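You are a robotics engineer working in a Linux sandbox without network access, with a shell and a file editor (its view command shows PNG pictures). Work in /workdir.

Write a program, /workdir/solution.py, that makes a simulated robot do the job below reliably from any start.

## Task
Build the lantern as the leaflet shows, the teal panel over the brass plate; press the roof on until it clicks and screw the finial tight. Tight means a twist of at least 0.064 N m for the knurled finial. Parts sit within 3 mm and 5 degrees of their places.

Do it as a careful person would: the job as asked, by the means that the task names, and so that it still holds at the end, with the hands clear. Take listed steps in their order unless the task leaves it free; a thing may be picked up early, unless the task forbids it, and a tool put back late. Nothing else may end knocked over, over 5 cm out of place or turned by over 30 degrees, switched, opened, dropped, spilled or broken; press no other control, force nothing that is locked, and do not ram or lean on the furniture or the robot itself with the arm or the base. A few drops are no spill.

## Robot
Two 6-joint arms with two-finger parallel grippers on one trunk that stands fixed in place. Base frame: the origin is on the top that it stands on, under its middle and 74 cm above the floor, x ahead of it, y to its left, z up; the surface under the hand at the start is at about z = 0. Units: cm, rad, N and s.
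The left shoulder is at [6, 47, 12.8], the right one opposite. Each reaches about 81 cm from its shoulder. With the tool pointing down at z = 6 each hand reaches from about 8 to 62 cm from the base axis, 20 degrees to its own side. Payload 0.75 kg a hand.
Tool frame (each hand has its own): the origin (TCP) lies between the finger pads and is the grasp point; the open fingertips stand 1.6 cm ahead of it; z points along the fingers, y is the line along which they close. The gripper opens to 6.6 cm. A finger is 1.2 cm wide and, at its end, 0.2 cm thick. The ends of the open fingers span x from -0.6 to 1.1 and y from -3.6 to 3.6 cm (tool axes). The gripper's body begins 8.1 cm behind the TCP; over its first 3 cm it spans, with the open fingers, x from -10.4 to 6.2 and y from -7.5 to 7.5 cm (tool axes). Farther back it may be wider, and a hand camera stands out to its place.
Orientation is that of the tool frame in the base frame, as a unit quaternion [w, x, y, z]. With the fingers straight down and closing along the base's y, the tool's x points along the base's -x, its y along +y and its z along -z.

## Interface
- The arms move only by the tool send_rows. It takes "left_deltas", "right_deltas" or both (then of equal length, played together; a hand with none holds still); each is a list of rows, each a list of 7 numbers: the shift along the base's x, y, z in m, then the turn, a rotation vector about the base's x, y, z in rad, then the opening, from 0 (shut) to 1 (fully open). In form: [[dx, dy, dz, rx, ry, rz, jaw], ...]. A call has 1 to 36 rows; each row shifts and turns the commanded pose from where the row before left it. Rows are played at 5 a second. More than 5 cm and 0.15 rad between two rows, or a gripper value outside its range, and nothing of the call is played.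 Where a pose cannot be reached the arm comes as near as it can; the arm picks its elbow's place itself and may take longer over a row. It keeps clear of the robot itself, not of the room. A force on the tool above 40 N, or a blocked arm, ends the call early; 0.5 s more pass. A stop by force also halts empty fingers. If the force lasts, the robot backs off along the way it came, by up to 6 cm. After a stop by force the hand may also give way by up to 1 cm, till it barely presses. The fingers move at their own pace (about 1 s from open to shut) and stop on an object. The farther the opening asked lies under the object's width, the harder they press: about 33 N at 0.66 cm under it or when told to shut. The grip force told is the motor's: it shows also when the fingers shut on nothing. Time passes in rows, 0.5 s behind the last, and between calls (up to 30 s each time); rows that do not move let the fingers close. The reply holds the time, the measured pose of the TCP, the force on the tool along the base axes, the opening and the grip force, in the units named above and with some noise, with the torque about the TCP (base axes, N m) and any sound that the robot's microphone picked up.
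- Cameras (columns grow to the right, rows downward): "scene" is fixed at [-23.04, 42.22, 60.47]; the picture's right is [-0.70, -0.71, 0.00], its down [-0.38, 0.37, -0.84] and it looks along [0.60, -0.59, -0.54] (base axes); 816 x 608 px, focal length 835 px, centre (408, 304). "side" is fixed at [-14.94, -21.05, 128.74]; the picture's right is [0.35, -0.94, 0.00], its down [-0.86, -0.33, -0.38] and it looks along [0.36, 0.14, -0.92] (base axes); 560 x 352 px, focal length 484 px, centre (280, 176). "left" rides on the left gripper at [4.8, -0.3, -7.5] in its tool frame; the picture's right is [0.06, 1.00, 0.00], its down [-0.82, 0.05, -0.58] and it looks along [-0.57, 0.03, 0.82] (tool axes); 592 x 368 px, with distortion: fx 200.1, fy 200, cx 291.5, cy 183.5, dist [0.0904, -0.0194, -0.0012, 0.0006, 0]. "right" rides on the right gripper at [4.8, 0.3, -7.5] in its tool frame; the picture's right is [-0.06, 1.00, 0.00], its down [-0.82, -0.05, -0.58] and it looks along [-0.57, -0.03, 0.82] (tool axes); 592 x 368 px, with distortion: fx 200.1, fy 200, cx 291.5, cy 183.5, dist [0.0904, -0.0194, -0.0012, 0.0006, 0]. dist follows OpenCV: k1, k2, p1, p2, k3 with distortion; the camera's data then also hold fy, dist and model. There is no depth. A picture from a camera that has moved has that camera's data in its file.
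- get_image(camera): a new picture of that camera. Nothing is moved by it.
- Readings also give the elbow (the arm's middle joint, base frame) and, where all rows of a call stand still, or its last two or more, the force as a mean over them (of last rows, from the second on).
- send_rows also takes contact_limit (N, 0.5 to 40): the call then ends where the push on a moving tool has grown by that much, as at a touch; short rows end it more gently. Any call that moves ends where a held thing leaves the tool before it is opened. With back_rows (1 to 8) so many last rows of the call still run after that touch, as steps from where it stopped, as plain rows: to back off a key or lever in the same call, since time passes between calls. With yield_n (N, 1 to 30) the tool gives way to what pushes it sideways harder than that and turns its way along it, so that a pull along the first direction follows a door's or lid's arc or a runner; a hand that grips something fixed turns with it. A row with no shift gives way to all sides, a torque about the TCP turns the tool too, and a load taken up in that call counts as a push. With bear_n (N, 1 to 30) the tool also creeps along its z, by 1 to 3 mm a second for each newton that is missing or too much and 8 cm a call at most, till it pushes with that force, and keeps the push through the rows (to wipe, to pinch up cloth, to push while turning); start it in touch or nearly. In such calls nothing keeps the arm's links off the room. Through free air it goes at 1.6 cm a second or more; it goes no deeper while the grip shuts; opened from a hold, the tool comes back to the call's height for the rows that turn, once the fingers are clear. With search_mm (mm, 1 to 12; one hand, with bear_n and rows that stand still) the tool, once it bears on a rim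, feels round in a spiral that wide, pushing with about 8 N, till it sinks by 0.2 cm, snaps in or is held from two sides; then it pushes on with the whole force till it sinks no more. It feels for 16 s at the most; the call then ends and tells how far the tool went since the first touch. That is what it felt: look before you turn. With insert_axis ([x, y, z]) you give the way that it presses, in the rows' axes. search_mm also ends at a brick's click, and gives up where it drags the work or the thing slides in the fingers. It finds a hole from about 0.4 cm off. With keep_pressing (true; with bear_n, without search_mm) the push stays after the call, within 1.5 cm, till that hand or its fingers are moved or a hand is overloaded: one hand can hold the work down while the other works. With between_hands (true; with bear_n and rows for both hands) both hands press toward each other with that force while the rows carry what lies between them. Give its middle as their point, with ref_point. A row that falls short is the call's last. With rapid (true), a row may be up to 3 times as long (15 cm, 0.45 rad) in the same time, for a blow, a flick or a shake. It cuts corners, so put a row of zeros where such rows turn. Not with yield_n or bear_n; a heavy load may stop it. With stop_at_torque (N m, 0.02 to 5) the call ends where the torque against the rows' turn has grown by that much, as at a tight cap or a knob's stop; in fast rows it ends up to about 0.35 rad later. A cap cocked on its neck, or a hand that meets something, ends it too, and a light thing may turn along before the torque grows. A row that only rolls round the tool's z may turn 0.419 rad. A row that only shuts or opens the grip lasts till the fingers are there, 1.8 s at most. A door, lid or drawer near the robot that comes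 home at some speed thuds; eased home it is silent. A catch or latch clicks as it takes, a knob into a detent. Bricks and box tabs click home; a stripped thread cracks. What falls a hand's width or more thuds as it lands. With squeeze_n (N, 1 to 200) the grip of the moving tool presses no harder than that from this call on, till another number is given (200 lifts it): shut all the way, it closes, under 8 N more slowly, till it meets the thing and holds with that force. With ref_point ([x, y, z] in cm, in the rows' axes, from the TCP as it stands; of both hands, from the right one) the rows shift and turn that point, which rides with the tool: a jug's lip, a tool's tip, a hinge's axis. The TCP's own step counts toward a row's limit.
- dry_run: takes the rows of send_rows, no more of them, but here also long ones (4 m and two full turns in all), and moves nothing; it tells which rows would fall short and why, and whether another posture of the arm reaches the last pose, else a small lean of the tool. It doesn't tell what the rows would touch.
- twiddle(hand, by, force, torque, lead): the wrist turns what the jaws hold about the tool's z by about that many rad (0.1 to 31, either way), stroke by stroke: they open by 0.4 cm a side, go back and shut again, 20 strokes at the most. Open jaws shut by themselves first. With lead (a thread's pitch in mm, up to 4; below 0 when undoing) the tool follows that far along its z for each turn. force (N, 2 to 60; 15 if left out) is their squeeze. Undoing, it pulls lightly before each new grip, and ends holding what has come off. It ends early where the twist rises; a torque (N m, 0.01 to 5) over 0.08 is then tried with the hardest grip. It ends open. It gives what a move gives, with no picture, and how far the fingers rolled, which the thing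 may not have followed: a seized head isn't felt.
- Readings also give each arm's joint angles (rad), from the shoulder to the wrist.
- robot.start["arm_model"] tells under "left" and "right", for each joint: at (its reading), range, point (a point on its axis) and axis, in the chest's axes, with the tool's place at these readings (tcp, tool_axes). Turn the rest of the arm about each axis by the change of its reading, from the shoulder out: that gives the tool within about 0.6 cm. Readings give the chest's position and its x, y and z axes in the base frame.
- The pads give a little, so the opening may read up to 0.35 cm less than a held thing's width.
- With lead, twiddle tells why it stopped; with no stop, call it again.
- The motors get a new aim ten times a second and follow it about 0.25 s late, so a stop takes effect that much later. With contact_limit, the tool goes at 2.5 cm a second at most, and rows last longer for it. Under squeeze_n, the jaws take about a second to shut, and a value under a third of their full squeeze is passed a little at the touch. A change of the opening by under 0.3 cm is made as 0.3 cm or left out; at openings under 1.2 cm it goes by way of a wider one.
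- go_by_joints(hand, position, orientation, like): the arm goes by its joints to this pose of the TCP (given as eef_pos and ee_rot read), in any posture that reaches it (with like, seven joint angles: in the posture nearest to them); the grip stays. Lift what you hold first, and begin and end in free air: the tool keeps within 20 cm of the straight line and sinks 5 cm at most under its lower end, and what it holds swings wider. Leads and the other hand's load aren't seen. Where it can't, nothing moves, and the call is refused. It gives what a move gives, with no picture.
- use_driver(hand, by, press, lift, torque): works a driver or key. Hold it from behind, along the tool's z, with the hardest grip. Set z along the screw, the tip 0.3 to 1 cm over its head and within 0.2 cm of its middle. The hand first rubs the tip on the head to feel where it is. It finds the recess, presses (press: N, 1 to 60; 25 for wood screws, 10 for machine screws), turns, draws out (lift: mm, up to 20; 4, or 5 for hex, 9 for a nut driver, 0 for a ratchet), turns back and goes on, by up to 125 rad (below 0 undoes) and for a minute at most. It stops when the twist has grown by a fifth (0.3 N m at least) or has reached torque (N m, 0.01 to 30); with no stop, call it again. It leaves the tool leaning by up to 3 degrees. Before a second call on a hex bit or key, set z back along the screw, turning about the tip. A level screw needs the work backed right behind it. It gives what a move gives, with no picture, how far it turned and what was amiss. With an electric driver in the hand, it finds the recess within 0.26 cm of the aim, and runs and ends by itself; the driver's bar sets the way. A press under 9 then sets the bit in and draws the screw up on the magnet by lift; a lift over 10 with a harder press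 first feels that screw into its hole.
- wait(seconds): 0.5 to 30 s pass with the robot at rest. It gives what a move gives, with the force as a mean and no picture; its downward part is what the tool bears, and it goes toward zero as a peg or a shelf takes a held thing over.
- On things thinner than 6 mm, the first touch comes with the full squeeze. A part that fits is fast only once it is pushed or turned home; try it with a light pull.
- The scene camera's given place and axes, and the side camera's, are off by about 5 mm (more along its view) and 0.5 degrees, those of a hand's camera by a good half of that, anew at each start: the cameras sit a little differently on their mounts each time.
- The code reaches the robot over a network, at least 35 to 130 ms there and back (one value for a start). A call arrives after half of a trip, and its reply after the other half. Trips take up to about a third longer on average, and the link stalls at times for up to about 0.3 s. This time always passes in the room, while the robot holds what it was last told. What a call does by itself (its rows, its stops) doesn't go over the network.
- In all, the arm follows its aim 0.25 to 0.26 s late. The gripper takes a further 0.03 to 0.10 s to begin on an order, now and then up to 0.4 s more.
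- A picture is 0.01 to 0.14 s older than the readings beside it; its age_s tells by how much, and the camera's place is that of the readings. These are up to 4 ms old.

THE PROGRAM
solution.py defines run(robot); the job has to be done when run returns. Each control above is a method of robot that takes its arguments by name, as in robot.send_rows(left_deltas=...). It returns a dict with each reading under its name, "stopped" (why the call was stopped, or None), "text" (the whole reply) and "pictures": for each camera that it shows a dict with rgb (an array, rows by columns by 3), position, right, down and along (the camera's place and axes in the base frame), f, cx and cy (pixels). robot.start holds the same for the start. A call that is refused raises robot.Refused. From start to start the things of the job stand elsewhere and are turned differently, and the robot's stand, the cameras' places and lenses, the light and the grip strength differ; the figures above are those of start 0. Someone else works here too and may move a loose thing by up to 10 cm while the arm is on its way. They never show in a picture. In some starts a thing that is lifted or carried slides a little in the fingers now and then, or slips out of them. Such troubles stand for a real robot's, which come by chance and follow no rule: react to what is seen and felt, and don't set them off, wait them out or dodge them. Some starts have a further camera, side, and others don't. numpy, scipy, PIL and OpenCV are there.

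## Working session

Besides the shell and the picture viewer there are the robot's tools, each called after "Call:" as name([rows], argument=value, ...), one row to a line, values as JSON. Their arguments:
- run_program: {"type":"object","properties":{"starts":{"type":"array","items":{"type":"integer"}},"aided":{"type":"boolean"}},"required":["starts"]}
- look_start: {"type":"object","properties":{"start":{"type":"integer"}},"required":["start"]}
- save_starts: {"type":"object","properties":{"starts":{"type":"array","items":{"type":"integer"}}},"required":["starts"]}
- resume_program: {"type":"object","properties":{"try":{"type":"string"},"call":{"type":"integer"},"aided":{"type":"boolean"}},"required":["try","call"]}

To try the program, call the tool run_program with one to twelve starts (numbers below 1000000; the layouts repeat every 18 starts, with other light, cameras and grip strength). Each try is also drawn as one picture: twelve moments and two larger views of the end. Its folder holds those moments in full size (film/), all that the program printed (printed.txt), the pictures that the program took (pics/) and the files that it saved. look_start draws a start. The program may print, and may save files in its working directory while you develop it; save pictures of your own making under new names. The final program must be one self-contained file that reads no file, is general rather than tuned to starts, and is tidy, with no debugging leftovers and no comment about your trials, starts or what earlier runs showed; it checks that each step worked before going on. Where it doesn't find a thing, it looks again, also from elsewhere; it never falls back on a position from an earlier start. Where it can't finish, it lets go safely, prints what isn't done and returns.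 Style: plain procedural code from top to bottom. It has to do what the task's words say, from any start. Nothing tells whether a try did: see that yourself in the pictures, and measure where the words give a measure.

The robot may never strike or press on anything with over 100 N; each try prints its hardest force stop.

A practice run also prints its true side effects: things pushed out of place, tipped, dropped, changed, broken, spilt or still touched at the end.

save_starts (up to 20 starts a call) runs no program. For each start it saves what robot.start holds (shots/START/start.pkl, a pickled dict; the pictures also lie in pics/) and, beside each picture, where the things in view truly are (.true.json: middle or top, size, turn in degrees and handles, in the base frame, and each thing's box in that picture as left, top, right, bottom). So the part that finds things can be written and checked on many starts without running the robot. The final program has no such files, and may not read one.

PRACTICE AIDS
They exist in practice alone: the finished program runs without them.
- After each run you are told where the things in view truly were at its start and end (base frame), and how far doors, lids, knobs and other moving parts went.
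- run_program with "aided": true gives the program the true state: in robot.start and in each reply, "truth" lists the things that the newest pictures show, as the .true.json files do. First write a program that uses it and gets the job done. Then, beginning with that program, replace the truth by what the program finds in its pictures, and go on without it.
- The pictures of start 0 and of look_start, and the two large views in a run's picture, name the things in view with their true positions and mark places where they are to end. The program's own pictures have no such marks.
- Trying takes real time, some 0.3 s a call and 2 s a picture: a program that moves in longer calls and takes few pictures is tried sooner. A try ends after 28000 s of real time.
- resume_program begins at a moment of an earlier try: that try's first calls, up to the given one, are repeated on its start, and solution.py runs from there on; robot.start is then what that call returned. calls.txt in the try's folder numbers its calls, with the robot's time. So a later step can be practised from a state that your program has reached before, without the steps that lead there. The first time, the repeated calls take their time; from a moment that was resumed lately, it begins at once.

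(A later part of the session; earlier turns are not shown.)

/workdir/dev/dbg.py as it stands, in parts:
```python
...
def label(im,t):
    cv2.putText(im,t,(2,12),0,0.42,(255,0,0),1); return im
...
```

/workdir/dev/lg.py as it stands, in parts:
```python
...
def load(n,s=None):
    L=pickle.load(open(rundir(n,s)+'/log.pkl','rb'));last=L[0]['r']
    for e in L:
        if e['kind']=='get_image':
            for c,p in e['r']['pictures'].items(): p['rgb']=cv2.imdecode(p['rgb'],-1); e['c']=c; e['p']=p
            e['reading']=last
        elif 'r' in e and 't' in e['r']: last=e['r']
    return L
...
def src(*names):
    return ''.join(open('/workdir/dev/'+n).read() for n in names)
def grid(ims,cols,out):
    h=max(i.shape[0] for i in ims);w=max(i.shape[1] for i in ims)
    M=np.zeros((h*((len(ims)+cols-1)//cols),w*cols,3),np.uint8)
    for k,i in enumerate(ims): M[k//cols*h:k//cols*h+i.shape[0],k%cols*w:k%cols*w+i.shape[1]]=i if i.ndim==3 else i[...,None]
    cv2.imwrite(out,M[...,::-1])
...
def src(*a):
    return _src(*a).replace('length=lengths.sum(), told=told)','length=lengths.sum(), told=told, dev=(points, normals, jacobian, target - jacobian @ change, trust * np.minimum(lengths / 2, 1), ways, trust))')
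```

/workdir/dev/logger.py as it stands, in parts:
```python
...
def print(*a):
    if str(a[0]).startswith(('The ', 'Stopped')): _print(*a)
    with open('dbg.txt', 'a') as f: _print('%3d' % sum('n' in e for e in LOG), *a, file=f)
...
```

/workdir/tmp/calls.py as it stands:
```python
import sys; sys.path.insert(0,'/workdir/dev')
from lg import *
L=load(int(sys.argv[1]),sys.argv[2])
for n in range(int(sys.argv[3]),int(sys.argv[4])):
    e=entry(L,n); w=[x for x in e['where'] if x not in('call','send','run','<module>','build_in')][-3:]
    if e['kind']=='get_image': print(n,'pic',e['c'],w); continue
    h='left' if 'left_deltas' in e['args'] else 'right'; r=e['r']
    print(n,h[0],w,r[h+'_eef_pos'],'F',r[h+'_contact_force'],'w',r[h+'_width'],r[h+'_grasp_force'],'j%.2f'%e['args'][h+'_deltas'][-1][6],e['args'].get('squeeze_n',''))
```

```bash
cd /workdir && cat dev/p6_handle.py && cat tmp/r30.py && cat tmp/r28.py
```

```text
# ---------------------------------------------------------------- finding, taking and carrying

SIDE = {"left": 1, "right": -1}
# Places that together overlook the hand's half of the table; none of them folds the elbow back.
LOOKOUTS = [(33, 24), (23, 21), (42, 24), (35, 33), (28, 13), (38, 14), (28, 3), (18, 3), (18, 12)]
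WORK_PLACE = np.array([16.5, 0.0])
HANDING_PLACE = np.array([27.0, -6.0])                      # on the taking hand's side
SIDE_PLACE = np.array([11.5, 12.0])                         # where the frame waits while a part beside it is picked up
SPARE_PLACES = np.array([(14.0, 15.0), (13.0, 21.0)])       # on the bare table, on the hand's own side
TIPPED, STEEPEST = 26, 52       # degrees: a round part rocks upright from the one, and the hand may lean by the other
WIDTH = {"frame": 1.3, "candle": 3.65, "roof": 2.05, "finial": 2.05, **dict.fromkeys(PANELS, 0.2)}     # as read in the grip
OPENING = {"frame": 3.2, "candle": 6.0, "roof": 4.4, "finial": 4.4, **dict.fromkeys(PANELS, 2.4)}      # to come with


def other(hand):
    return "left" if hand == "right" else "right"


def travel(hand, goal):
    """Go to goal over everything that stands on the table."""
    arm, here = ARM[hand], tool(hand)
    hanging = apply(arm["grip"], SHAPES[arm["load"]][0]["corners"])[:, 2].max() if arm["load"] else 0
    tops = [body["corners"][:, 2].max() for body in surroundings(arm["load"], held_too=False)]
    clear = max([POST_TOP] + tops) + max(TIP, hanging) + 2.7
    over = [raised(T, clear - T[2, 3]) for T in (here, goal) if T[2, 3] < clear - 0.3]
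    if move(hand, *(over if norm((goal - here)[:2, 3]) > 1.5 else []), goal, pace=4.0):
        raise Trouble(f"the {hand} arm was stopped on its way")


def park(hand):
    if SIDE[hand] * tool(hand)[1, 3] < 24:
        travel(hand, pointing_down(33, 30 * SIDE[hand], 24, -60 * SIDE[hand]))


def reached(hand, goals, headroom):
    """The goals that the hand reaches, also from above, without swinging its elbow far out behind the shoulder."""
    postures = [[posture(hand, raised(T, up)) for up in (0, headroom)] for T in goals]
    return [T for T, pair in zip(goals, postures) if all(q is not None and (q[1] + 0.2) * np.sin(q[0]) > -0.125 for q in pair)]


def nearest_in_yaw(goals, yaw):
    return min(goals, key=lambda T: round(abs(wrap(yaw_of(T) - yaw))))


def spot_from_above(hand, name):
    """Look straight down at a fallen part: seen aslant, one that lies looks like one that stands."""
    shoulder = ARM[hand]["points"][0, :2]
    out = LOOSE.pop(name)[:2, 3] - shoulder
    travel(hand, pointing_down(*(shoulder + unit(out) * np.clip(norm(out), 29, 52)), 19, -70 * SIDE[hand]))
    return spot(hand, take_picture(hand), name) is not None


def look_around(hand, name, height=24, yaw=-90):
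    """Look for a part from one lookout after another, the nearest to where it was last seen first."""
    views = [pointing_down(x, y * SIDE[hand], height, yaw * SIDE[hand]) for x, y in LOOKOUTS]
    if name in LOOSE:
        last = LOOSE.pop(name) if name != "frame" else LOOSE[name]
        views.sort(key=lambda T: norm((T - last)[:2, 3]))
    elif name == "frame":
        views.sort(key=lambda T: abs(T[1, 3]))
    park(other(hand))
    if not ARM[hand]["load"]:
        ARM[hand]["opening"] = FULL_OPENING
    for view in views:
        if posture(hand, view) is not None:
            travel(hand, view)
            picture = take_picture(hand)
            for part in PANELS if name in PANELS else ():
                if part != name and part not in LOOSE and part not in FITTED:
                    spot(hand, picture, part)
            if spot(hand, picture, name) is not None and (name not in FALLEN or spot_from_above(hand, name)):
                return True
    return False


def find(name, hand):
    """Find a part, with this hand first; a second round looks from lower down and in another direction."""
    if not any(look_around(seeker, name, *view) for seeker in (hand, other(hand)) for view in ((24, -90), (19, -50))):
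        raise Trouble(f"the {name} isn't to be found")


def hand_for(name):
    """The hand on the part's side, unless that is loaded."""
    hand = "left" if LOOSE[name][1, 3] > 0 else "right"
    return other(hand) if ARM[hand]["load"] else hand


def handles(name):
    """The parts by which a thing is held: the frame by its roof or its panels, once those are in."""
    if name == "frame" and "roof" in FITTED:
        return ["roof"]
    return [part for part in PANELS if name == "frame" and part in FITTED] or [name]


def grasps_across(name, T):
    """Grasps of a part that lies at T: a panel by its edges, a round part best with the hand leaning toward its top."""
    along, beyond = {"candle": (2.5, 1.0), "finial": (0.62, 0.7)}.get(name, (2.5, 0.4))
    leans = [(0, 0), (0, 180)]
    if name not in PANELS:
        leans = [(LYING[name] - TIPPED - STEEPEST, 0), (0, 0), (-25, 0), (0, 180), (25, 180)]
    middle = upright(*apply(T, (0, 0, along)), yaw_of(T))
    if name in PANELS:
        middle = T @ shift(z=along) @ turn(z=-90 * np.sign(T[2, 1])) @ turn(y=-90)
    return [inv(T) @ middle @ turn(y=lean) @ pointing_down(0, 0, TIP - beyond, yaw) @ shift(x=-PAD) for lean, yaw in leans]


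def grasps(name):
    """Tool poses, in the part's own frame, by which it can be held."""
    pads = shift(x=-PAD)
    if name not in handles(name):
        return [FITTED[part] @ G for part in handles(name) for G in grasps(part)]
    if name == "frame":
        return [upright(3.3 * x, 3.3 * y, 0) @ pointing_down(0, 0, 8.6, yaw) @ pads
                for x in (-1, 1) for y in (-1, 1) for yaw in (0, 90, 180, 270)]
    if name in LYING and name in LOOSE and lies(LOOSE[name]):
        return grasps_across(name, LOOSE[name])
    if name in PANELS:
        return [pointing_down(0, 0, PANEL_HEIGHT - 1.2, yaw) @ pads for yaw in (0, 180)]
    if name == "roof":
        return [pointing_down(0, 0, 3.0 + TIP, yaw) @ pads for yaw in (0, 90, 180, 270)]
    straight = [turn(z=yaw - yaw_of(LOOSE[name])) for yaw in (0, 45, -45, 90, -90)]
    if name == "candle":
        return [T @ pointing_down(0, 0, 4.5) @ pads for T in straight]
    return [T @ pointing_down(0, 0, 0.2 + TIP) @ shift(x=-0.1) for T in straight]


def crowding(name, goal, bodies):
    """How many points of the solids the gripper, opened for the part, would take in at this pose."""
    points = apply(inv(goal), np.vstack([body["points"] for body in bodies]))
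    gripper = [GRIPPER_BODY] + fingers(jaws_for(name)[0], 0, 9.7)
    return sum(((points @ body["planes"][:, :3].T + body["planes"][:, 3]).max(1) < 0.4).sum() for body in gripper)


def choose_grasp(hand, name):
    """The best grasp of the part for this hand, in the part's frame, or None."""
    T = LOOSE[name]
    goals = reached(hand, [T @ G for G in grasps(name)], 4)
    if not goals:
        return None
    costs = [norm(goal[:3, 3] - ARM[hand]["points"][0]) if name == "frame" else crowding(name, goal, surroundings(name))
             for goal in goals]
    goals = [goal for goal, cost in zip(goals, costs) if cost < min(costs) + 1]
    return inv(T) @ nearest_in_yaw(goals, yaw_of(T) if lies(T) else -90 * SIDE[hand] if name in PANELS else 0)


def jaws_for(name):
    """The opening with which to come to a part, the width that is read on it, and the squeeze that it takes."""
    if name in PANELS and lies(LOOSE[name]):
        return FULL_OPENING, PANEL_WIDTH - 0.05, 15
    return OPENING[handles(name)[0]], WIDTH[handles(name)[0]], 200


def holding(hand):
    """Whether the fingers are as far apart as they should be on the held part."""
    return abs(NOW["reading"][hand + "_width"] - ARM[hand]["width"]) < 0.17


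def holder_of(name):
    return next((hand for hand in ARM if ARM[hand]["load"] == name), None)


def line_up(hand, name, grasp):
    """Bring the open hand over the grasp by sight. Gives the part's pose as the hand sees it, or None if it has gone."""
    height = {"frame": 3.8, "finial": 3.6, "candle": 4.4, "roof": 3.0}.get(handles(name)[0], 4.1)
    travel(hand, raised(LOOSE[name] @ grasp @ shift(y=3.5 if name in PANELS and not lies(LOOSE[name]) else 0), height + 1))
    for turns in range(5):
        picture = take_picture(hand)
        seen = follow(hand, picture, name)
        if seen is None:
            spot(hand, picture, name)
            return None
        error = world_gap(tool(hand), raised(seen @ grasp, height))
        if turns and norm(error[:2]) < 0.15 and abs(error[2]) < 0.5 and norm(error[3:]) < 0.03:
            return seen
        move(hand, raised(seen @ grasp, height))
    return seen


def grip_from(hand, name, T, grasp):
    """The pose in the tool's frame of a part at T, once the fingers have shut from where they are and centred it."""
    off = gap(tool(hand) @ PINCH, T @ grasp @ PINCH) * [1, 0, 1, 0, 1, name == "roof"]
    return PINCH @ step(off) @ inv(PINCH) @ inv(grasp)


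def grip_part(hand, name):
    """Go to a part and shut the fingers on it; tells whether they hold it."""
    arm, grasp = ARM[hand], choose_grasp(hand, name)
    if grasp is None:
        raise Trouble(f"the {name} is out of reach")
    if name in FALLEN and crowding(name, LOOSE[name] @ grasp, surroundings(name)) > 25:
        raise Trouble(f"there is no room to grip the {name}")
    arm["opening"], arm["width"], squeeze = jaws_for(name)
    opening, seen = arm["opening"], line_up(hand, name, grasp)
    if seen is None:
        return False
    if name in FALLEN:      # the fingertips may meet the table
        settle(hand, raised(seen @ grasp, 0.7), within=0.1, tries=2, pace=0.8)
        move(hand, seen @ grasp, pace=0.3, free=False)
        move(hand, tool(hand))
    else:
        settle(hand, seen @ grasp, within=0.1, tries=2, pace=1.5)
    off = gap(tool(hand), seen @ grasp)
    if norm(off[:3]) < 0.5:
        grip = grip_from(hand, name, seen, grasp)
        set_opening(hand, 0, squeeze)
        if holding(hand):
            arm.update(load=name, gripped=grip, grip=grip)
            return True
    let_go(hand, opening)
    return False


def take(name, seeker, taker=None):
    """Find a part, with the seeking hand first, and grip it with the taker or the hand on its side. Gives that hand."""
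    for attempt in range(8):
        if name not in LOOSE or attempt % 2:
            find(name, seeker)
        hand = taker or hand_for(name)
        park(other(hand))
        if grip_part(hand, name):
            return hand
    raise Trouble(f"the {name} can't be gripped")


def let_go(hand, opening, rise=4.5):
    """Open the fingers, at least a little wider than they are, and draw them up."""
    ARM[hand]["load"] = None
    if abs(ARM[hand]["lag"]).max() > 0.008:
        move(hand, tool(hand))
    set_opening(hand, max(opening, NOW["reading"][hand + "_width"] + 0.8))
    move(hand, raised(tool(hand), rise), pace=1.5)


def carry(hand, *places, pace, free=True):
    """Move the held part through the places."""
    move(hand, *(T @ inv(ARM[hand]["grip"]) for T in places), pace=pace, free=free)


def spare_place(hand):
    """The spare place on the hand's side that lies farthest from the loose parts."""
    return max(SPARE_PLACES * (1, SIDE[hand]), key=lambda place: min(norm(T[:2, 3] - place) for T in LOOSE.values()))


def stand_aside(hand):
    """Carry the held part to a free place and lower it onto the table there."""
    place = upright(*spare_place(hand), 0, yaw_of(tool(hand) @ ARM[hand]["grip"]) - yaw_of(tool(hand)) - 90 * SIDE[hand])
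    travel(hand, raised(place, 2) @ inv(ARM[hand]["grip"]))
    carry(hand, raised(place, -0.3), pace=0.6, free=False)


def turn_upright(hand):
    """Set down a part that was taken lying, tipped so far toward its foot that it rocks upright.

    Where the grasp doesn't allow that, it is laid down, to be taken better from a free place.
    """
    arm, name = ARM[hand], ARM[hand]["load"]
    place = upright(*spare_place(hand), 0, -20 * SIDE[hand])
    flat, tipped = (place @ resting(name, tilt) @ inv(arm["grip"]) for tilt in (LYING[name], TIPPED))
    goal = tipped if name not in PANELS and tilt_of(tipped @ turn(y=180)) < STEEPEST + 8 else flat
    travel(hand, raised(flat, 3))
    move(hand, raised(goal, 2.5))
    move(hand, goal, pace=0.6)
    let_go(hand, OPENING[name], 6)
    move(hand, raised(flat, 8))
    note_place(name, place)
    if not spot_from_above(hand, name):
        find(name, hand)


def hand_over(hand):
    """Hold up a panel that was taken flat, and let the other hand take it by its top. Gives that hand."""
    arm, name, taker = ARM[hand], ARM[hand]["load"], other(hand)
    x, y = HANDING_PLACE * (1, SIDE[hand])
    level = upright(x, y, 19, np.degrees(np.arctan2(*((x, y) - arm["points"][0, :2])[::-1]))) @ turn(y=90)
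    down = raised(level @ shift(z=-14) @ turn(y=90), -2)
    travel(hand, down)
    move(hand, level)
    settle(hand, level, within=0.3, tries=2)
    for _ in range(3):
        note_place(name, tool(hand) @ arm["grip"])
        DOUBT[SLOT[name], SLOT[name]] = spread(0.5, 0.5, 0.5, 2.5, 2.5)
        if grip_part(taker, name):
            del LOOSE[name]
            arm["load"] = None
            set_opening(hand, FULL_OPENING)
            move(hand, level @ shift(z=-6), pace=1.5)
            park(taker)
            move(hand, down)
            return taker
    raise Trouble(f"the {name} panel can't be handed over")


def shift_grip(hand, goal):
    """Loosen the fingers round a standing panel, move them to goal and shut them; tells whether they hold it there."""
    ARM[hand]["load"] = None
    set_opening(hand, 1.3)
    settle(hand, goal, within=0.15, tries=2, pace=0.8)
    set_opening(hand, 0)
    return holding(hand)


def square_panel(hand):
    """Stand the held panel on the table between loose fingers, so that it rights itself, and grip it anew.

    If it isn't then felt and seen to sit square in the fingers, it is laid flat, to be picked up from there.
    """
    arm, name = ARM[hand], ARM[hand]["load"]
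    grasp = min(grasps(name), key=lambda G: norm(gap(inv(arm["grip"]), G)[3:]))
    stand_aside(hand)
    for _ in range(3):
        held = tool(hand) @ arm["grip"]
        standing = upright(*held[:2, 3], 0, yaw_of(held))
        tall = shift_grip(hand, raised(standing @ grasp, 1.6))      # on its long side it is lower, but looks the same edge-on
        if not (shift_grip(hand, standing @ grasp) and tall):
            break
        grip = grip_from(hand, name, standing, grasp)
        arm.update(load=name, gripped=grip, grip=grip)
        slip, score = panel_slip(hand, take_picture(hand), SHIFTS)
        arm["gripped"] = arm["grip"] = PINCH @ slip @ inv(PINCH) @ grip
        if score < 0.4:
            break
        if abs(slip[0, 3]) < 0.3:
            return
    arm["load"] = None
    set_opening(hand, 1.3)
    move(hand, shift(x=-2) @ tool(hand), pace=0.5)
    let_go(hand, OPENING[name])
    FALLEN.add(name)
    note_place(name, standing)
    raise Astray(f"the {name} panel doesn't sit square in the fingers")


import sys; sys.path.insert(0,'dev')
from lg import *
code=src('p1_geo.py','p2_arm.py','p3_shape.py','p4_see.py','p5_track.py','dbg.py')
A="    return step(slips[scores.argmax()]), scores.max()"
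assert A in code
exec(code.replace(A,'''    rows = np.arange(368.0)
    nominal = project(picture, apply(tool(hand) @ PINCH, corners))
    line = np.c_[np.polyval(np.polyfit(nominal[:, 1], nominal[:, 0], 1), rows), rows]
    like = np.max([likeness(picture, t) for t in (name, "lit " + name) if t in COLOURS], axis=0)
    prof = sample(cv2.dilate(cv2.blur(like, (3, 1)), np.ones((1, 15))), line)
    return scores.astype(np.float32), prof, pixels[..., 1].min(1).astype(np.float32), pixels[..., 1].max(1).astype(np.float32)'''))
R=[]
for d,st,e in pickle.load(open('tmp/heldpics.pkl','rb')):
    e['p']['rgb']=cv2.imdecode(e['p']['rgb'],-1); set_up_arms(Fake(st)); restore(globals(),e); h=e['c']
    R.append((d,e['n'],ARM[h]['load'],e['sq'],slip_of(h),*panel_slip(h,hand_picture(h,e['p']),SHIFTS if e['sq'] else SWINGS)))
pickle.dump((R,SWINGS,SHIFTS),open('tmp/r30.pkl','wb'))
import sys; sys.path.insert(0,'dev')
from lg import *
exec(src('p1_geo.py','p2_arm.py','p3_shape.py','p4_see.py','p5_track.py','p6_handle.py','dbg.py'))
L=load(int(sys.argv[1]),int(sys.argv[2])); ims=[]
for n in map(int,sys.argv[3:]):
    e=entry(L,n); set_up_arms(Fake(L[0]['r'])); restore(globals(),e); h=e['c']; name=ARM[h]['load']
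    pic=hand_picture(h,e['p']); sq='square_panel' in e.get('stack',e.get('who',''))
    s1,c1=panel_slip(h,pic,SWINGS); s2,c2=panel_slip(h,pic,SHIFTS)
    print(n,'swing',gap(np.eye(4),s1)[[2,4]]*[1,57.3],'%.2f'%c1,'shift',s2[:3,3],'%.2f'%c2)
    im=cv2.resize((255*(pic['lens']['rgb']/255.)**0.7).astype(np.uint8),None,fx=2,fy=2,interpolation=cv2.INTER_CUBIC)
    for s,c in ((s1,(255,0,0)),(s2,(0,0,255)),(np.eye(4),(0,255,0))):
        T=tool(h)@PINCH@s@inv(PINCH)@ARM[h]['gripped']
        for k,u in enumerate(project(pic,apply(T,[(x*PANEL_WIDTH/2,0,z) for x in(-1,1) for z in (0,PANEL_HEIGHT)]))):
            u=(u*2).astype(int); o={(255,0,0):12,(0,0,255):-32,(0,255,0):34}[c]; cv2.line(im,(int(u[0])+o,int(u[1])),(int(u[0])+o+20,int(u[1])),c,1+k%2)
    ims.append(label(im[:640,440:740].copy(),str(n)))
grid(ims,len(ims),'tmp/a.png')
```

```bash
cd /workdir && cat > tmp/r31.py <<'E'
import pickle, numpy as np, sys
R,SW,SH=pickle.load(open('tmp/r30.pkl','rb'))
K=float(sys.argv[1]) if len(sys.argv)>1 else 40
TH=float(sys.argv[2]) if len(sys.argv)>2 else 0.5
n=0
for d,c,name,sq,prev,sc,prof,top,bot in R:
    S=SH if sq else SW
    cum=np.r_[0,np.cumsum(prof-TH)]
    ex=(np.interp(bot,np.arange(369),cum)-np.interp(top,np.arange(369),cum))/K
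    a,b=sc.argmax(),(sc+ex).argmax()
    da=abs(S[a]-S[b])
    if da[0]>0.2 or da[4]>0.05 or da[2]>0.35:
        n+=1
        f=lambda s:'(%.2f %.2f %.0f)'%(s[0],s[2],np.degrees(s[4]))
        print(d,c,name,'SQ' if sq else '',' prev',f(prev),'old',f(S[a]),'%.2f'%sc[a],'new',f(S[b]),'%.2f'%sc[b],'ex %.2f %.2f'%(ex[a],ex[b]))
print(n,len(R))
E
python tmp/r31.py 40 0.5 | tail -70; sed -n 1,110p dev/p4_see.py
```

```text
052:104 92 teal SQ  prev (0.00 -0.00 0) old (-0.04 -0.00 0) 0.02 new (2.56 -0.00 0) -0.38 ex 0.11 1.49
052:104 96 teal   prev (0.01 0.02 -1) old (0.00 1.50 13) 0.04 new (0.00 1.00 27) -0.23 ex 0.57 0.90
052:104 98 teal   prev (0.01 1.52 13) old (0.00 1.50 14) 0.05 new (0.00 1.50 25) -0.14 ex 0.47 0.74
052:104 106 teal   prev (0.00 0.00 0) old (0.00 -0.20 -2) 0.16 new (0.00 1.40 26) -0.67 ex 0.09 1.11
052:104 108 teal   prev (0.00 0.00 0) old (0.00 -0.10 -2) 0.32 new (0.00 -0.20 3) 0.30 ex 0.15 0.25
052:104 110 teal   prev (0.01 0.01 -0) old (0.00 0.00 -1) 0.15 new (0.00 1.40 25) -0.39 ex 0.25 1.16
052:104 124 teal SQ  prev (0.00 0.00 -0) old (0.00 -0.00 0) 0.03 new (2.56 -0.00 0) -0.38 ex 0.06 1.47
052:104 126 teal   prev (0.00 0.00 -0) old (0.00 0.00 1) 0.09 new (0.00 1.20 28) -0.43 ex 0.05 0.99
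052:104 128 teal   prev (0.01 0.01 1) old (0.00 0.70 1) 0.14 new (0.00 1.50 28) -0.42 ex 0.20 1.03
052:104 130 teal   prev (0.01 0.71 1) old (0.00 0.50 1) 0.06 new (0.00 1.50 28) -0.68 ex 0.16 1.04
052:104 132 teal   prev (0.02 0.72 1) old (0.00 0.70 1) 0.09 new (0.00 0.90 26) -0.52 ex 0.21 0.95
052:104 148 teal SQ  prev (-0.00 0.00 -0) old (0.00 -0.00 0) 0.00 new (2.28 0.40 0) -0.37 ex -0.97 0.36
064:113 174 gold   prev (-0.00 -0.00 -24) old (0.00 0.20 -25) 0.12 new (0.00 -0.20 14) -0.12 ex 1.14 1.49
064:113 187 gold   prev (-0.00 -0.00 0) old (0.00 1.00 -1) 1.51 new (0.00 -0.20 0) 1.45 ex 0.65 0.88
064:116 200 gold   prev (-0.00 -0.00 -24) old (0.00 0.30 -19) 0.53 new (0.00 -0.20 14) 0.52 ex 1.10 1.50
064:116 249 gold   prev (0.02 0.35 0) old (0.00 0.40 -14) 1.50 new (0.00 0.20 0) 1.45 ex 1.32 1.40
064:116 253 gold   prev (0.01 0.42 -10) old (0.00 0.30 -8) 0.92 new (0.00 0.20 0) 0.81 ex 1.07 1.21
064:116 255 gold   prev (0.00 0.32 -8) old (0.00 0.70 -9) 0.91 new (0.00 0.20 0) 0.88 ex 1.14 1.33
064:116 257 gold   prev (0.03 0.71 -9) old (0.00 0.30 -8) 0.85 new (0.00 0.20 0) 0.82 ex 1.13 1.28
064:116 272 gold SQ  prev (0.00 0.00 -0) old (1.16 0.40 0) 0.36 new (1.64 0.40 0) 0.25 ex 1.51 1.63
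064:121 147 brown   prev (0.00 0.00 -0) old (0.00 0.20 -2) 1.71 new (0.00 -0.20 -1) 1.66 ex 1.91 1.96
064:122 137 brown   prev (-0.00 -0.00 -24) old (0.00 0.00 -4) 0.08 new (0.00 1.10 -24) -0.13 ex 1.00 1.29
064:122 143 brown SQ  prev (0.00 0.00 0) old (-1.44 -0.20 0) 0.77 new (-1.76 -0.00 0) 0.76 ex 0.21 0.26
070:124 192 gold   prev (0.01 -0.10 -2) old (0.00 1.40 -2) 1.12 new (0.00 -0.20 1) 1.02 ex 0.82 1.08
070:126 106 brown   prev (-0.00 0.00 -0) old (0.00 -0.20 3) 1.46 new (0.00 0.90 2) 1.35 ex 0.81 1.02
070:133 154 gold   prev (0.00 0.00 0) old (0.00 1.30 1) 1.58 new (0.00 -0.20 2) 1.58 ex 1.04 1.33
070:135 119 brown   prev (0.00 -0.21 -0) old (0.00 -0.20 0) 1.17 new (0.00 0.40 -1) 1.14 ex 0.12 0.19
071:136 120 brown   prev (-0.01 0.61 -0) old (0.00 0.10 0) 1.58 new (0.00 0.50 -2) 1.56 ex 0.77 0.83
071:145 112 brown   prev (0.03 0.50 2) old (0.00 0.50 2) 1.84 new (0.00 0.10 3) 1.83 ex 2.03 2.07
071:145 114 brown   prev (0.02 0.50 2) old (0.00 0.50 2) 1.87 new (0.00 0.10 3) 1.84 ex 2.03 2.08
073:149 153 gold   prev (-0.00 -0.00 -24) old (0.00 0.20 -23) 0.84 new (0.00 -0.20 16) 0.48 ex 0.77 1.16
080:174 63 teal   prev (0.00 -0.00 0) old (0.00 -0.20 1) 1.38 new (0.00 0.60 0) 1.34 ex 0.89 1.01
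080:174 124 brown   prev (0.01 -0.11 -6) old (0.00 0.00 -6) 0.98 new (0.00 0.60 -6) 0.90 ex 0.43 0.53
080:174 126 brown   prev (0.00 -0.00 -6) old (0.00 -0.10 -7) 0.97 new (0.00 0.60 -6) 0.86 ex 0.45 0.59
080:181 145 gold   prev (0.01 -0.08 0) old (0.00 1.10 -1) 1.37 new (0.00 -0.20 0) 1.33 ex 0.75 1.00
085:185 150 gold   prev (0.00 0.00 0) old (0.00 0.90 -1) 1.55 new (0.00 -0.20 0) 1.50 ex 1.02 1.24
085:187 157 gold   prev (0.04 0.22 1) old (0.00 -0.20 1) 1.71 new (0.00 0.40 0) 1.66 ex 0.84 0.92
085:190 125 brown   prev (-0.02 0.01 -1) old (0.00 0.50 -2) 1.36 new (0.00 0.00 -2) 1.35 ex 0.64 0.70
085:195 57 teal   prev (0.00 0.00 0) old (0.00 -0.20 -17) 1.09 new (0.00 0.10 -20) 1.06 ex 1.82 1.91
085:195 73 teal SQ  prev (0.00 0.00 -0) old (-1.08 -0.30 0) 1.03 new (2.28 -0.00 0) -0.19 ex 0.29 1.86
40 1849
# ---------------------------------------------------------------- pictures

# Each colour's tone (log of red / green, of blue / green and of green), and its spread in saturation, hue and brightness.
COLOURS = {
    "black": ((0.01, -0.01, 3.4), (0.1, 0.1, 0.5)),
    "iron": ((-0.06, 0.04, 4.0), (0.06, 0.04, 0.45)),
    "cream": ((0.03, -0.1, 5.1), (0.045, 0.032, 0.5)),
    "copper": ((0.34, -0.33, 4.5), (0.07, 0.035, 0.45)),
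    "brass": ((0.19, -0.54, 4.45), (0.15, 0.04, 0.6)),
    "teal": ((-0.46, 0.03, 4.6), (0.15, 0.05, 0.5)),
    "pink": ((0.29, 0.045, 4.6), (0.07, 0.045, 0.5)),
    "gold": ((0.175, -0.44, 4.55), (0.105, 0.025, 0.5)),
    "brown": ((0.22, -0.165, 4.2), (0.07, 0.029, 0.5)),
    "lit iron": ((-0.045, 0.0, 4.8), (0.045, 0.045, 0.3)),
    "lit gold": ((0.04, -0.39, 5.42), (0.06, 0.07, 0.15)),
    "lit pink": ((0.15, 0.13, 5.35), (0.1, 0.035, 0.2))}
GAMMA = 1.3
CONTRASTS = np.float32([[0.5, 2.2, 0], [1.0, -2.2, -2.2], [0.2, 0, 2.2]])      # brightness, red - green, blue - green


def project(picture, points):
    """Where points of the base frame show in the picture."""
    lens, seen = picture["lens"], apply(inv(picture["pose"]), points)
    x, y = np.moveaxis(seen[..., :2] / np.maximum(seen[..., 2:], 0.3), -1, 0)
    k1, k2, p1, p2, k3 = lens.get("dist", np.zeros(5))
    r = np.minimum(x * x + y * y, 3.0)
    gain = 1 + r * (k1 + r * (k2 + r * k3)) + 2 * (p1 * y + p2 * x)
    return np.stack([lens["f"] * (x * gain + p2 * r) + lens["cx"],
                     lens.get("fy", lens["f"]) * (y * gain + p1 * r) + lens["cy"]], -1)


def sample(image, pixels):
    flat = pixels.reshape(-1, 2).astype(np.float32)
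    rows = np.resize(flat, (len(flat) // 1000 + 1, 1000, 2))
    values = cv2.remap(image, rows, None, cv2.INTER_LINEAR)
    return values.reshape(-1, *image.shape[2:])[:len(flat)].reshape(*pixels.shape[:-1], *image.shape[2:])


def develop(shot, T, covering=()):
    """A picture ready for use: taken from the pose T, with the pixels marked that the covering solids leave clear."""
    rgb = shot["rgb"].astype(np.float32)
    logs = np.log(cv2.GaussianBlur(rgb, (0, 0), 0.8) + 4)
    picture = dict(lens=shot, pose=T, likeness={}, light=255 * (rgb / 255) ** GAMMA @ CONTRASTS,
                   tones=logs[..., [0, 2, 1]] - logs[..., [1]] * np.float32([1, 1, 0]))
    clear = np.zeros(rgb.shape[:2], np.uint8)
    clear[3:-3, 3:-3] = 1
    for body in covering:
        cv2.fillConvexPoly(clear, cv2.convexHull(project(picture, body["points"]).round().astype(np.int32)), 0)
    picture["clear"] = cv2.erode(clear, np.ones((5, 5))).astype(np.float32)
    if covering:        # the black fingers in the lower corners show the colour cast
        corners = picture["tones"][-70:-10, np.r_[10:100, -100:-10]].reshape(-1, 3)
        picture["tones"][..., :2] -= 0.8 * np.median(corners[corners[:, 2] <= max(4.3, corners[:, 2].min()), :2], axis=0)
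    picture["tones"][..., :2] *= np.exp(0.35 * (picture["tones"][..., 2:] - 4.5))
    return picture


def likeness(picture, colour):
    """For each pixel, from 0 to 1, how well it goes with the colour."""
    if colour not in picture["likeness"]:
        tone, spreads = np.float32(COLOURS[colour])
        a, b = unit(tone[:2])
        off = (picture["tones"] - tone) @ np.float32([[a, -b, 0], [b, a, 0], [0, 0, 1]]) / spreads
        off[..., 1] /= 1 + 2 * np.clip((picture["lens"]["rgb"].max(-1) - 225.0) / 25, 0, 1)      # glare spoils the hue
        picture["likeness"][colour] = 1 / (1 + (np.square(off).sum(-1) / 5) ** 3)
    return picture["likeness"][colour]


def outline(picture, solids, others):
    """Points of the solids' outlines that the picture should show, with their outward normals, colours and
    lengths in pixels, and the share of the whole outline that they make up."""
    eye, rims = picture["pose"][:3, 3], []
    for body in solids:
        facing = np.einsum("nkj,nj->nk", body["normals"], eye - body["points"])
        rim = facing[:, 0] * facing[:, 1] < 0
        rims.append((body["points"][rim], body["ways"][rim], body["normals"][rim].sum(1), np.full(rim.sum(), body["colour"])))
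    points, ways, outward, colours = (np.concatenate(column) for column in zip(*rims))
    normals = unit(np.cross(ways, points - eye))
    normals *= np.sign((normals * outward).sum(1))[:, None]
    pixel = norm(points - eye, axis=1) / picture["lens"]["f"]
    lengths = norm(np.cross(ways, unit(points - eye)), axis=1) / pixel
    rays = np.stack([points + normals * pixel[:, None] * out - eye for out in (-1.5, 0.3, 2.5)])

    def unhidden(bodies):
        depths = [(distance_to(body, eye, rays), (colours == body["colour"]) | ("iron" in colours)) for body in bodies]
        return ~np.any([np.where(alike, np.isfinite(depth[1:]).any(0), (depth < 1).any(0)) for depth, alike in depths], axis=0)

    own = unhidden(solids)
    shown = own & unhidden(others) & (sample(picture["clear"], project(picture, points)) > 0.99)
    return points[shown], normals[shown], colours[shown], lengths[shown], shown.sum() / max(1, own.sum())


def edge_marks(picture, pixels, ways, colours, offsets):
    """Along each line across the outline: how much each place looks like the edge of a thing of that colour."""
    lines = pixels[:, None] + offsets[:, None] * ways[:, None]
    light = sample(picture["light"], lines)
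    slope = norm(gaussian_filter1d(light, 3, axis=1, order=1), axis=-1) * 4
    like = np.zeros(slope.shape)
    for colour in set(colours):
        tones = [tone for tone in (colour, "lit " + colour) if tone in COLOURS]
        like[colours == colour] = np.max([sample(likeness(picture, tone), lines[colours == colour]) for tone in tones], axis=0)
    peaks = (slope >= np.roll(slope, 1, 1)) & (slope > np.roll(slope, -1, 1))
    bright = sample(picture["tones"], lines)[..., 2]
    dark = np.clip((np.maximum(4.3, bright.max(1, keepdims=True) - 0.55) - bright) / 0.3, 0, 1)     # dark edges lose their colour
    like = np.maximum(like, dark * (colours == "iron")[:, None])
    inside = np.maximum(np.roll(like, 5, 1), np.roll(like, 9, 1))
    outside = np.minimum(np.roll(like, -6, 1), np.roll(like, -10, 1)) * np.where(colours == "cream", 0.6, 1)[:, None]
    marks = peaks * slope ** 2 / (slope ** 2 + np.clip(light[..., 0] / 16, 4, 8) ** 2) * (0.04 + inside * (1 - 0.85 * outside))
    return marks * (sample(picture["clear"], lines) > 0.5) * (abs(offsets) < offsets[-1] - 2.5)
```

```bash
cd /workdir && python tmp/r28.py 85 195 55 57 59 61 63 73 2>&1 | tail; python tmp/calls.py 85 195 50 75 | cut -c1-170
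```

```text
Traceback (most recent call last):
  File "/workdir/tmp/r28.py", line 6, in <module>
    e=entry(L,n); set_up_arms(Fake(L[0]['r'])); restore(globals(),e); h=e['c']; name=ARM[h]['load']
                                                ~~~~~~~^^^^^^^^^^^^^
  File "/workdir/dev/lg.py", line 30, in restore
    G['NOW']['reading']=e['reading']
                        ~^^^^^^^^^^^
KeyError: 'reading'
50 l ['grip_part', 'line_up', 'move'] [37.66, 23.04, 10.98] F [-0.6, 1.3, -2.0] w 2.41 0.0 j0.36 
51 pic left ['grip_part', 'line_up', 'take_picture']
52 l ['grip_part', 'settle', 'move'] [37.3, 22.84, 6.89] F [-3.3, 2.2, -2.5] w 2.41 0.0 j0.36 
53 l ['grip_part', 'settle', 'move'] [37.46, 23.05, 6.84] F [-5.1, 3.6, -2.9] w 2.41 0.1 j0.36 
54 l ['g', 'grip_part', 'set_opening'] [37.43, 23.0, 6.85] F [-1.1, -0.8, 0.7] w 0.2 32.7 j0.00 200
55 l ['pick_up', 'move'] [37.55, 23.03, 9.19] F [4.5, -2.6, -1.0] w 0.17 32.7 j0.00 
56 l ['fit_panel', 'travel', 'move'] [18.26, 1.95, 17.56] F [1.2, -4.1, 1.3] w 0.17 32.9 j0.00 
57 pic left ['g', 'hover', 'take_picture']
58 l ['hover', 'carry', 'move'] [18.51, 2.04, 16.09] F [-3.6, 6.4, -3.0] w 0.17 32.5 j0.00 
59 pic left ['g', 'hover', 'take_picture']
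60 l ['hover', 'carry', 'move'] [18.52, 2.21, 16.39] F [-4.3, 12.0, -5.9] w 0.17 32.8 j0.00 
61 pic left ['g', 'hover', 'take_picture']
62 l ['hover', 'carry', 'move'] [18.49, 2.06, 16.43] F [-1.0, 6.0, -2.8] w 0.17 33.4 j0.00 
63 pic left ['g', 'hover', 'take_picture']
64 l ['stand_aside', 'travel', 'move'] [13.74, 12.92, 7.97] F [-0.7, -0.1, -0.3] w 0.17 33.3 j0.00 
65 l ['stand_aside', 'carry', 'move'] [14.03, 13.34, 6.63] F [-0.8, -3.2, 15.1] w 0.17 32.9 j0.00 
66 l ['square_panel', 'shift_grip', 'set_opening'] [14.08, 13.24, 6.45] F [-0.2, -2.5, 5.1] w 1.29 0.1 j0.20 200
67 l ['shift_grip', 'settle', 'move'] [14.2, 13.89, 8.32] F [-1.3, -2.8, 0.2] w 1.29 0.1 j0.20 
68 l ['shift_grip', 'settle', 'move'] [14.04, 13.65, 8.06] F [-0.3, -0.8, -3.1] w 1.29 0.1 j0.20 
69 l ['square_panel', 'shift_grip', 'set_opening'] [14.05, 13.61, 8.06] F [1.1, -9.4, 2.1] w 0.17 33.1 j0.00 200
70 l ['square_panel', 'shift_grip', 'set_opening'] [14.07, 13.64, 8.07] F [0.7, -0.2, -2.1] w 1.29 0.0 j0.20 200
71 l ['shift_grip', 'settle', 'move'] [13.95, 13.66, 6.32] F [1.9, -9.5, 0.4] w 1.29 0.1 j0.20 
72 l ['square_panel', 'shift_grip', 'set_opening'] [13.92, 13.66, 6.28] F [0.0, -3.0, -0.1] w 0.17 33.1 j0.00 200
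73 pic left ['fit_panel', 'square_panel', 'take_picture']
74 l ['square_panel', 'shift_grip', 'set_opening'] [13.9, 13.73, 6.31] F [1.1, -1.7, -3.6] w 1.29 0.1 j0.20 200
```

```bash
cd /workdir && python tmp/r28.py 85 195 57 59 63 73 2>&1 | tail
```

```text
57 swing [ -0.2  -17.19] 1.09 shift [ 0.   0.  -0.4] 1.54
59 swing [  0.1  -20.05] 1.37 shift [-0.24  0.    0.2 ] 0.49
63 swing [  0.1  -20.05] 1.53 shift [ 0.4  0.  -0.3] 0.05
73 swing [0.   5.73] 0.39 shift [-1.08  0.   -0.3 ] 1.03
```

View /workdir/tmp/a.png

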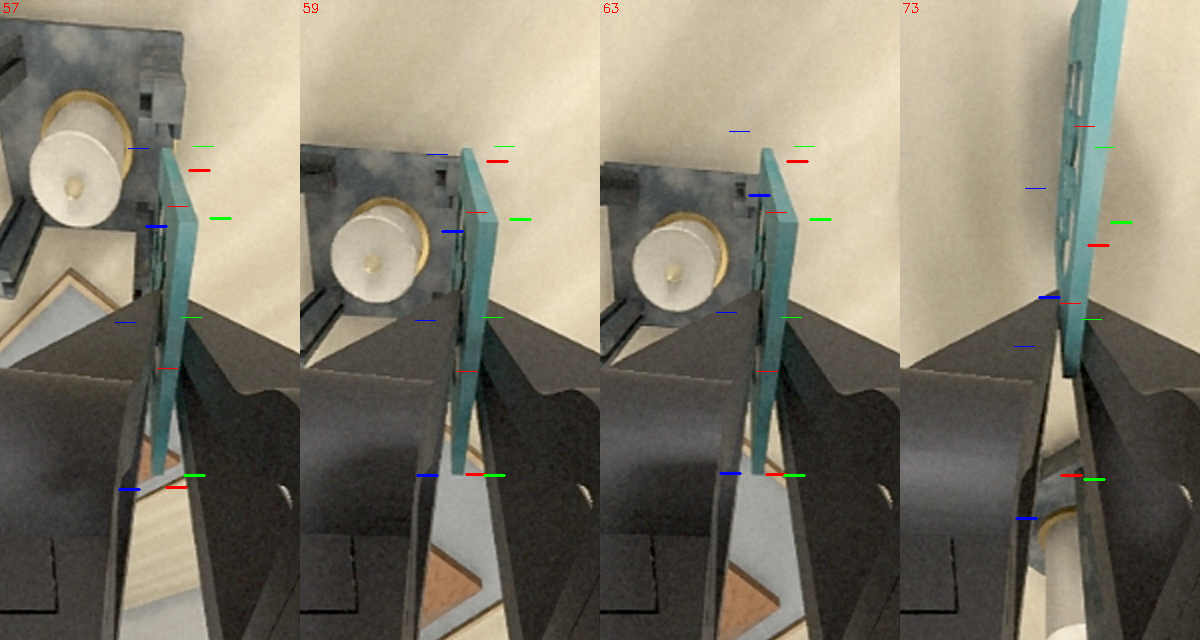

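```bash
cd /workdir && cat > tmp/r31.py <<'E'
import pickle, numpy as np, sys
R,SW,SH=pickle.load(open('tmp/r30.pkl','rb'))
W=float(sys.argv[1]); A=float(sys.argv[2]); B=float(sys.argv[3]); K=float(sys.argv[4])
n=0
for d,c,name,sq,prev,sc,prof,top,bot in R:
    if d=='052:104': continue
    S=SH if sq else SW
    cum=np.r_[0,np.cumsum(prof)]
    C=lambda y:np.interp(y,np.arange(369),cum)
    ex=-W*(C(top-A)-C(top-B)+C(bot+B)-C(bot+A))/(B-A)
    if K: ex=ex+(C(bot)-C(top)-0.5*(bot-np.maximum(top,0)))/K
    a,b=sc.argmax(),(sc+ex).argmax()
    da=abs(S[a]-S[b])
    if da[0]>0.2 or da[4]>0.05 or da[2]>0.35:
        n+=1
        f=lambda s:'(%.2f %.2f %.0f)'%(s[0],s[2],np.degrees(s[4]))
        print(d,c,name,'SQ' if sq else '',' prev',f(prev),'old',f(S[a]),'%.2f'%sc[a],'new',f(S[b]),'%.2f'%sc[b],'ex %.2f %.2f'%(ex[a],ex[b]))
print(n,len(R))
E
python tmp/r31.py 0.8 3 8 0 | tail -70
```

```text
064:113 174 gold   prev (-0.00 -0.00 -24) old (0.00 0.20 -25) 0.12 new (0.00 -0.20 14) -0.12 ex -0.76 -0.10
064:113 187 gold   prev (-0.00 -0.00 0) old (0.00 1.00 -1) 1.51 new (0.00 -0.20 0) 1.45 ex -0.83 -0.33
064:113 189 gold   prev (-0.02 0.98 -1) old (0.00 1.20 -2) 1.84 new (0.00 0.00 0) 1.50 ex -0.82 -0.12
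064:114 66 teal   prev (-0.00 -0.00 -24) old (0.00 -0.10 -23) 0.17 new (0.00 0.10 23) -0.46 ex -1.59 -0.75
064:114 100 pink   prev (0.00 0.00 0) old (0.00 1.40 -2) 1.51 new (0.00 -0.10 -1) 1.35 ex -0.38 -0.13
064:116 200 gold   prev (-0.00 -0.00 -24) old (0.00 0.30 -19) 0.53 new (0.00 -0.20 14) 0.52 ex -0.92 -0.30
064:116 240 gold SQ  prev (0.00 -0.00 0) old (-1.32 0.40 0) 0.92 new (-1.24 -0.30 0) 0.78 ex -0.59 -0.33
064:116 247 gold   prev (0.00 -0.00 -0) old (0.00 0.30 0) 1.39 new (0.00 -0.10 1) 0.97 ex -0.54 -0.11
064:116 249 gold   prev (0.02 0.35 0) old (0.00 0.40 -14) 1.50 new (0.00 0.10 0) 1.32 ex -0.90 -0.03
064:116 251 gold   prev (0.00 0.39 -14) old (0.00 0.40 -10) 0.86 new (0.00 -0.10 0) 0.59 ex -1.44 -0.28
064:116 253 gold   prev (0.01 0.42 -10) old (0.00 0.30 -8) 0.92 new (0.00 0.10 0) 0.62 ex -1.27 -0.26
064:116 255 gold   prev (0.00 0.32 -8) old (0.00 0.70 -9) 0.91 new (0.00 -0.10 0) 0.80 ex -1.59 -0.17
064:116 257 gold   prev (0.03 0.71 -9) old (0.00 0.30 -8) 0.85 new (0.00 0.00 0) 0.52 ex -1.28 -0.16
064:116 272 gold SQ  prev (0.00 0.00 -0) old (1.16 0.40 0) 0.36 new (1.60 0.10 0) -0.09 ex -1.02 -0.41
064:121 147 brown   prev (0.00 0.00 -0) old (0.00 0.20 -2) 1.71 new (0.00 -0.20 -1) 1.66 ex -0.79 -0.18
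064:122 143 brown SQ  prev (0.00 0.00 0) old (-1.44 -0.20 0) 0.77 new (-1.16 -0.40 0) 0.77 ex -0.08 -0.07
070:124 192 gold   prev (0.01 -0.10 -2) old (0.00 1.40 -2) 1.12 new (0.00 -0.20 1) 1.02 ex -0.80 -0.01
070:124 194 gold   prev (-0.01 1.38 -2) old (0.00 1.30 -1) 1.42 new (0.00 0.00 0) 1.14 ex -0.82 -0.03
070:126 106 brown   prev (-0.00 0.00 -0) old (0.00 -0.20 3) 1.46 new (0.00 0.90 2) 1.35 ex -0.19 -0.04
070:126 160 gold   prev (0.00 0.00 -0) old (0.00 0.40 1) 1.42 new (0.00 -0.20 1) 1.11 ex -0.96 -0.62
070:133 154 gold   prev (0.00 0.00 0) old (0.00 1.30 1) 1.58 new (0.00 -0.20 2) 1.58 ex -0.80 -0.63
070:133 156 gold   prev (-0.01 1.30 1) old (0.00 1.30 1) 1.72 new (0.00 -0.10 2) 1.41 ex -0.80 -0.44
070:135 117 brown   prev (0.01 -0.20 -1) old (0.00 -0.20 -1) 1.16 new (0.00 0.40 -1) 1.10 ex -0.20 -0.13
071:137 157 gold   prev (0.02 -0.09 2) old (0.00 -0.20 -17) 1.24 new (0.00 0.10 1) 1.17 ex -0.36 -0.14
073:149 142 gold   prev (0.01 -0.00 -2) old (0.00 0.70 -1) 1.20 new (0.00 0.20 -1) 0.83 ex -0.79 -0.29
073:149 146 gold   prev (-0.01 0.79 -1) old (0.00 0.80 -1) 1.48 new (0.00 0.00 0) 1.14 ex -0.81 -0.33
073:149 153 gold   prev (-0.00 -0.00 -24) old (0.00 0.20 -23) 0.84 new (0.00 -0.20 16) 0.48 ex -0.77 -0.09
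073:149 214 gold   prev (-0.00 -0.00 -24) old (0.00 0.00 -17) 0.84 new (0.00 0.50 -14) 0.62 ex -0.55 -0.22
073:149 340 gold   prev (-0.00 -0.00 -24) old (0.00 -0.20 -18) 0.82 new (0.00 0.40 -14) 0.62 ex -0.33 -0.05
080:174 124 brown   prev (0.01 -0.11 -6) old (0.00 0.00 -6) 0.98 new (0.00 0.60 -6) 0.90 ex -0.18 -0.02
080:174 126 brown   prev (0.00 -0.00 -6) old (0.00 -0.10 -7) 0.97 new (0.00 0.60 -6) 0.86 ex -0.21 -0.02
080:174 203 brown   prev (0.00 0.00 0) old (0.00 0.40 -1) 1.62 new (0.00 -0.20 0) 1.61 ex -0.17 -0.12
080:174 207 brown   prev (0.01 0.50 -0) old (0.00 0.50 -1) 1.53 new (0.00 -0.10 1) 1.52 ex -0.21 -0.18
080:178 87 pink   prev (0.02 0.42 0) old (0.00 0.10 1) 1.76 new (0.00 0.70 0) 1.64 ex -0.17 -0.05
080:179 157 gold   prev (-0.01 0.08 -1) old (0.00 0.40 -3) 1.50 new (0.00 -0.20 -2) 1.35 ex -0.68 -0.26
080:181 145 gold   prev (0.01 -0.08 0) old (0.00 1.10 -1) 1.37 new (0.00 -0.20 0) 1.33 ex -0.81 -0.19
080:181 152 gold   prev (-0.00 -0.00 -24) old (0.00 0.10 -23) 0.84 new (0.00 -0.20 13) 0.23 ex -0.80 -0.11
085:185 150 gold   prev (0.00 0.00 0) old (0.00 0.90 -1) 1.55 new (0.00 -0.20 0) 1.50 ex -0.80 -0.50
085:185 152 gold   prev (-0.02 0.90 -1) old (0.00 0.90 -1) 1.80 new (0.00 -0.20 0) 1.52 ex -0.80 -0.37
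085:185 161 gold   prev (-0.00 -0.00 -24) old (0.00 0.20 -24) 0.95 new (0.00 -0.20 18) 0.47 ex -0.72 -0.10
085:185 210 gold   prev (-0.00 0.00 -0) old (0.00 -0.10 2) 1.75 new (0.00 0.60 1) 1.49 ex -0.63 -0.01
085:187 157 gold   prev (0.04 0.22 1) old (0.00 -0.20 1) 1.71 new (0.00 0.40 0) 1.66 ex -0.66 -0.11
085:190 125 brown   prev (-0.02 0.01 -1) old (0.00 0.50 -2) 1.36 new (0.00 0.00 -2) 1.35 ex -0.54 -0.05
085:190 127 brown   prev (-0.02 0.48 -2) old (0.00 0.50 -2) 1.41 new (0.00 0.00 -2) 1.30 ex -0.50 -0.07
085:195 57 teal   prev (0.00 0.00 0) old (0.00 -0.20 -17) 1.09 new (0.00 -0.10 0) 0.75 ex -0.85 -0.38
45 1849
```

```bash
cd /workdir && cat > tmp/r32.py <<'E'
import sys; sys.path.insert(0,'dev')
from lg import *
exec(src('p1_geo.py','p2_arm.py','p3_shape.py','p4_see.py','p5_track.py','dbg.py'))
R,SW,SH=pickle.load(open('tmp/r30.pkl','rb'))
W,A,B=0.8,3,8
H=pickle.load(open('tmp/heldpics.pkl','rb'))
want=sys.argv[1:]; ims=[]
for (d,c,name,sq,prev,sc,prof,top,bot),(d2,st,e) in zip(R,H):
    if '%s:%d'%(d,c) not in want: continue
    cum=np.r_[0,np.cumsum(prof)]; C=lambda y:np.interp(y,np.arange(369),cum)
    ex=-W*(C(top-A)-C(top-B)+C(bot+B)-C(bot+A))/(B-A)
    a,b=sc.argmax(),(sc+ex).argmax()
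    rgb=cv2.imdecode(e['p']['rgb'],-1)
    im=cv2.resize((255*(rgb/255.)**0.7).astype(np.uint8),None,fx=2,fy=2,interpolation=cv2.INTER_CUBIC)[:600,510:680].copy()
    for k,col,x in ((a,(255,0,0),20),(b,(0,255,0),120)):
        for y in (top[k],bot[k]): cv2.line(im,(x,int(2*y)),(x+30,int(2*y)),col,2)
    cv2.polylines(im,[np.c_[prof*18,np.arange(368)*2].astype(np.int32)],False,(0,0,255),1)
    ims.append(label(im,'%s:%d'%(d,c)))
grid(ims,len(ims),'tmp/a.png')
E
python tmp/r32.py 064:113:174 064:113:189 064:114:100 070:124:194 070:126:106 071:137:157 073:149:146 080:178:87 085:185:152 085:185:210
```

```text
(no output)
```

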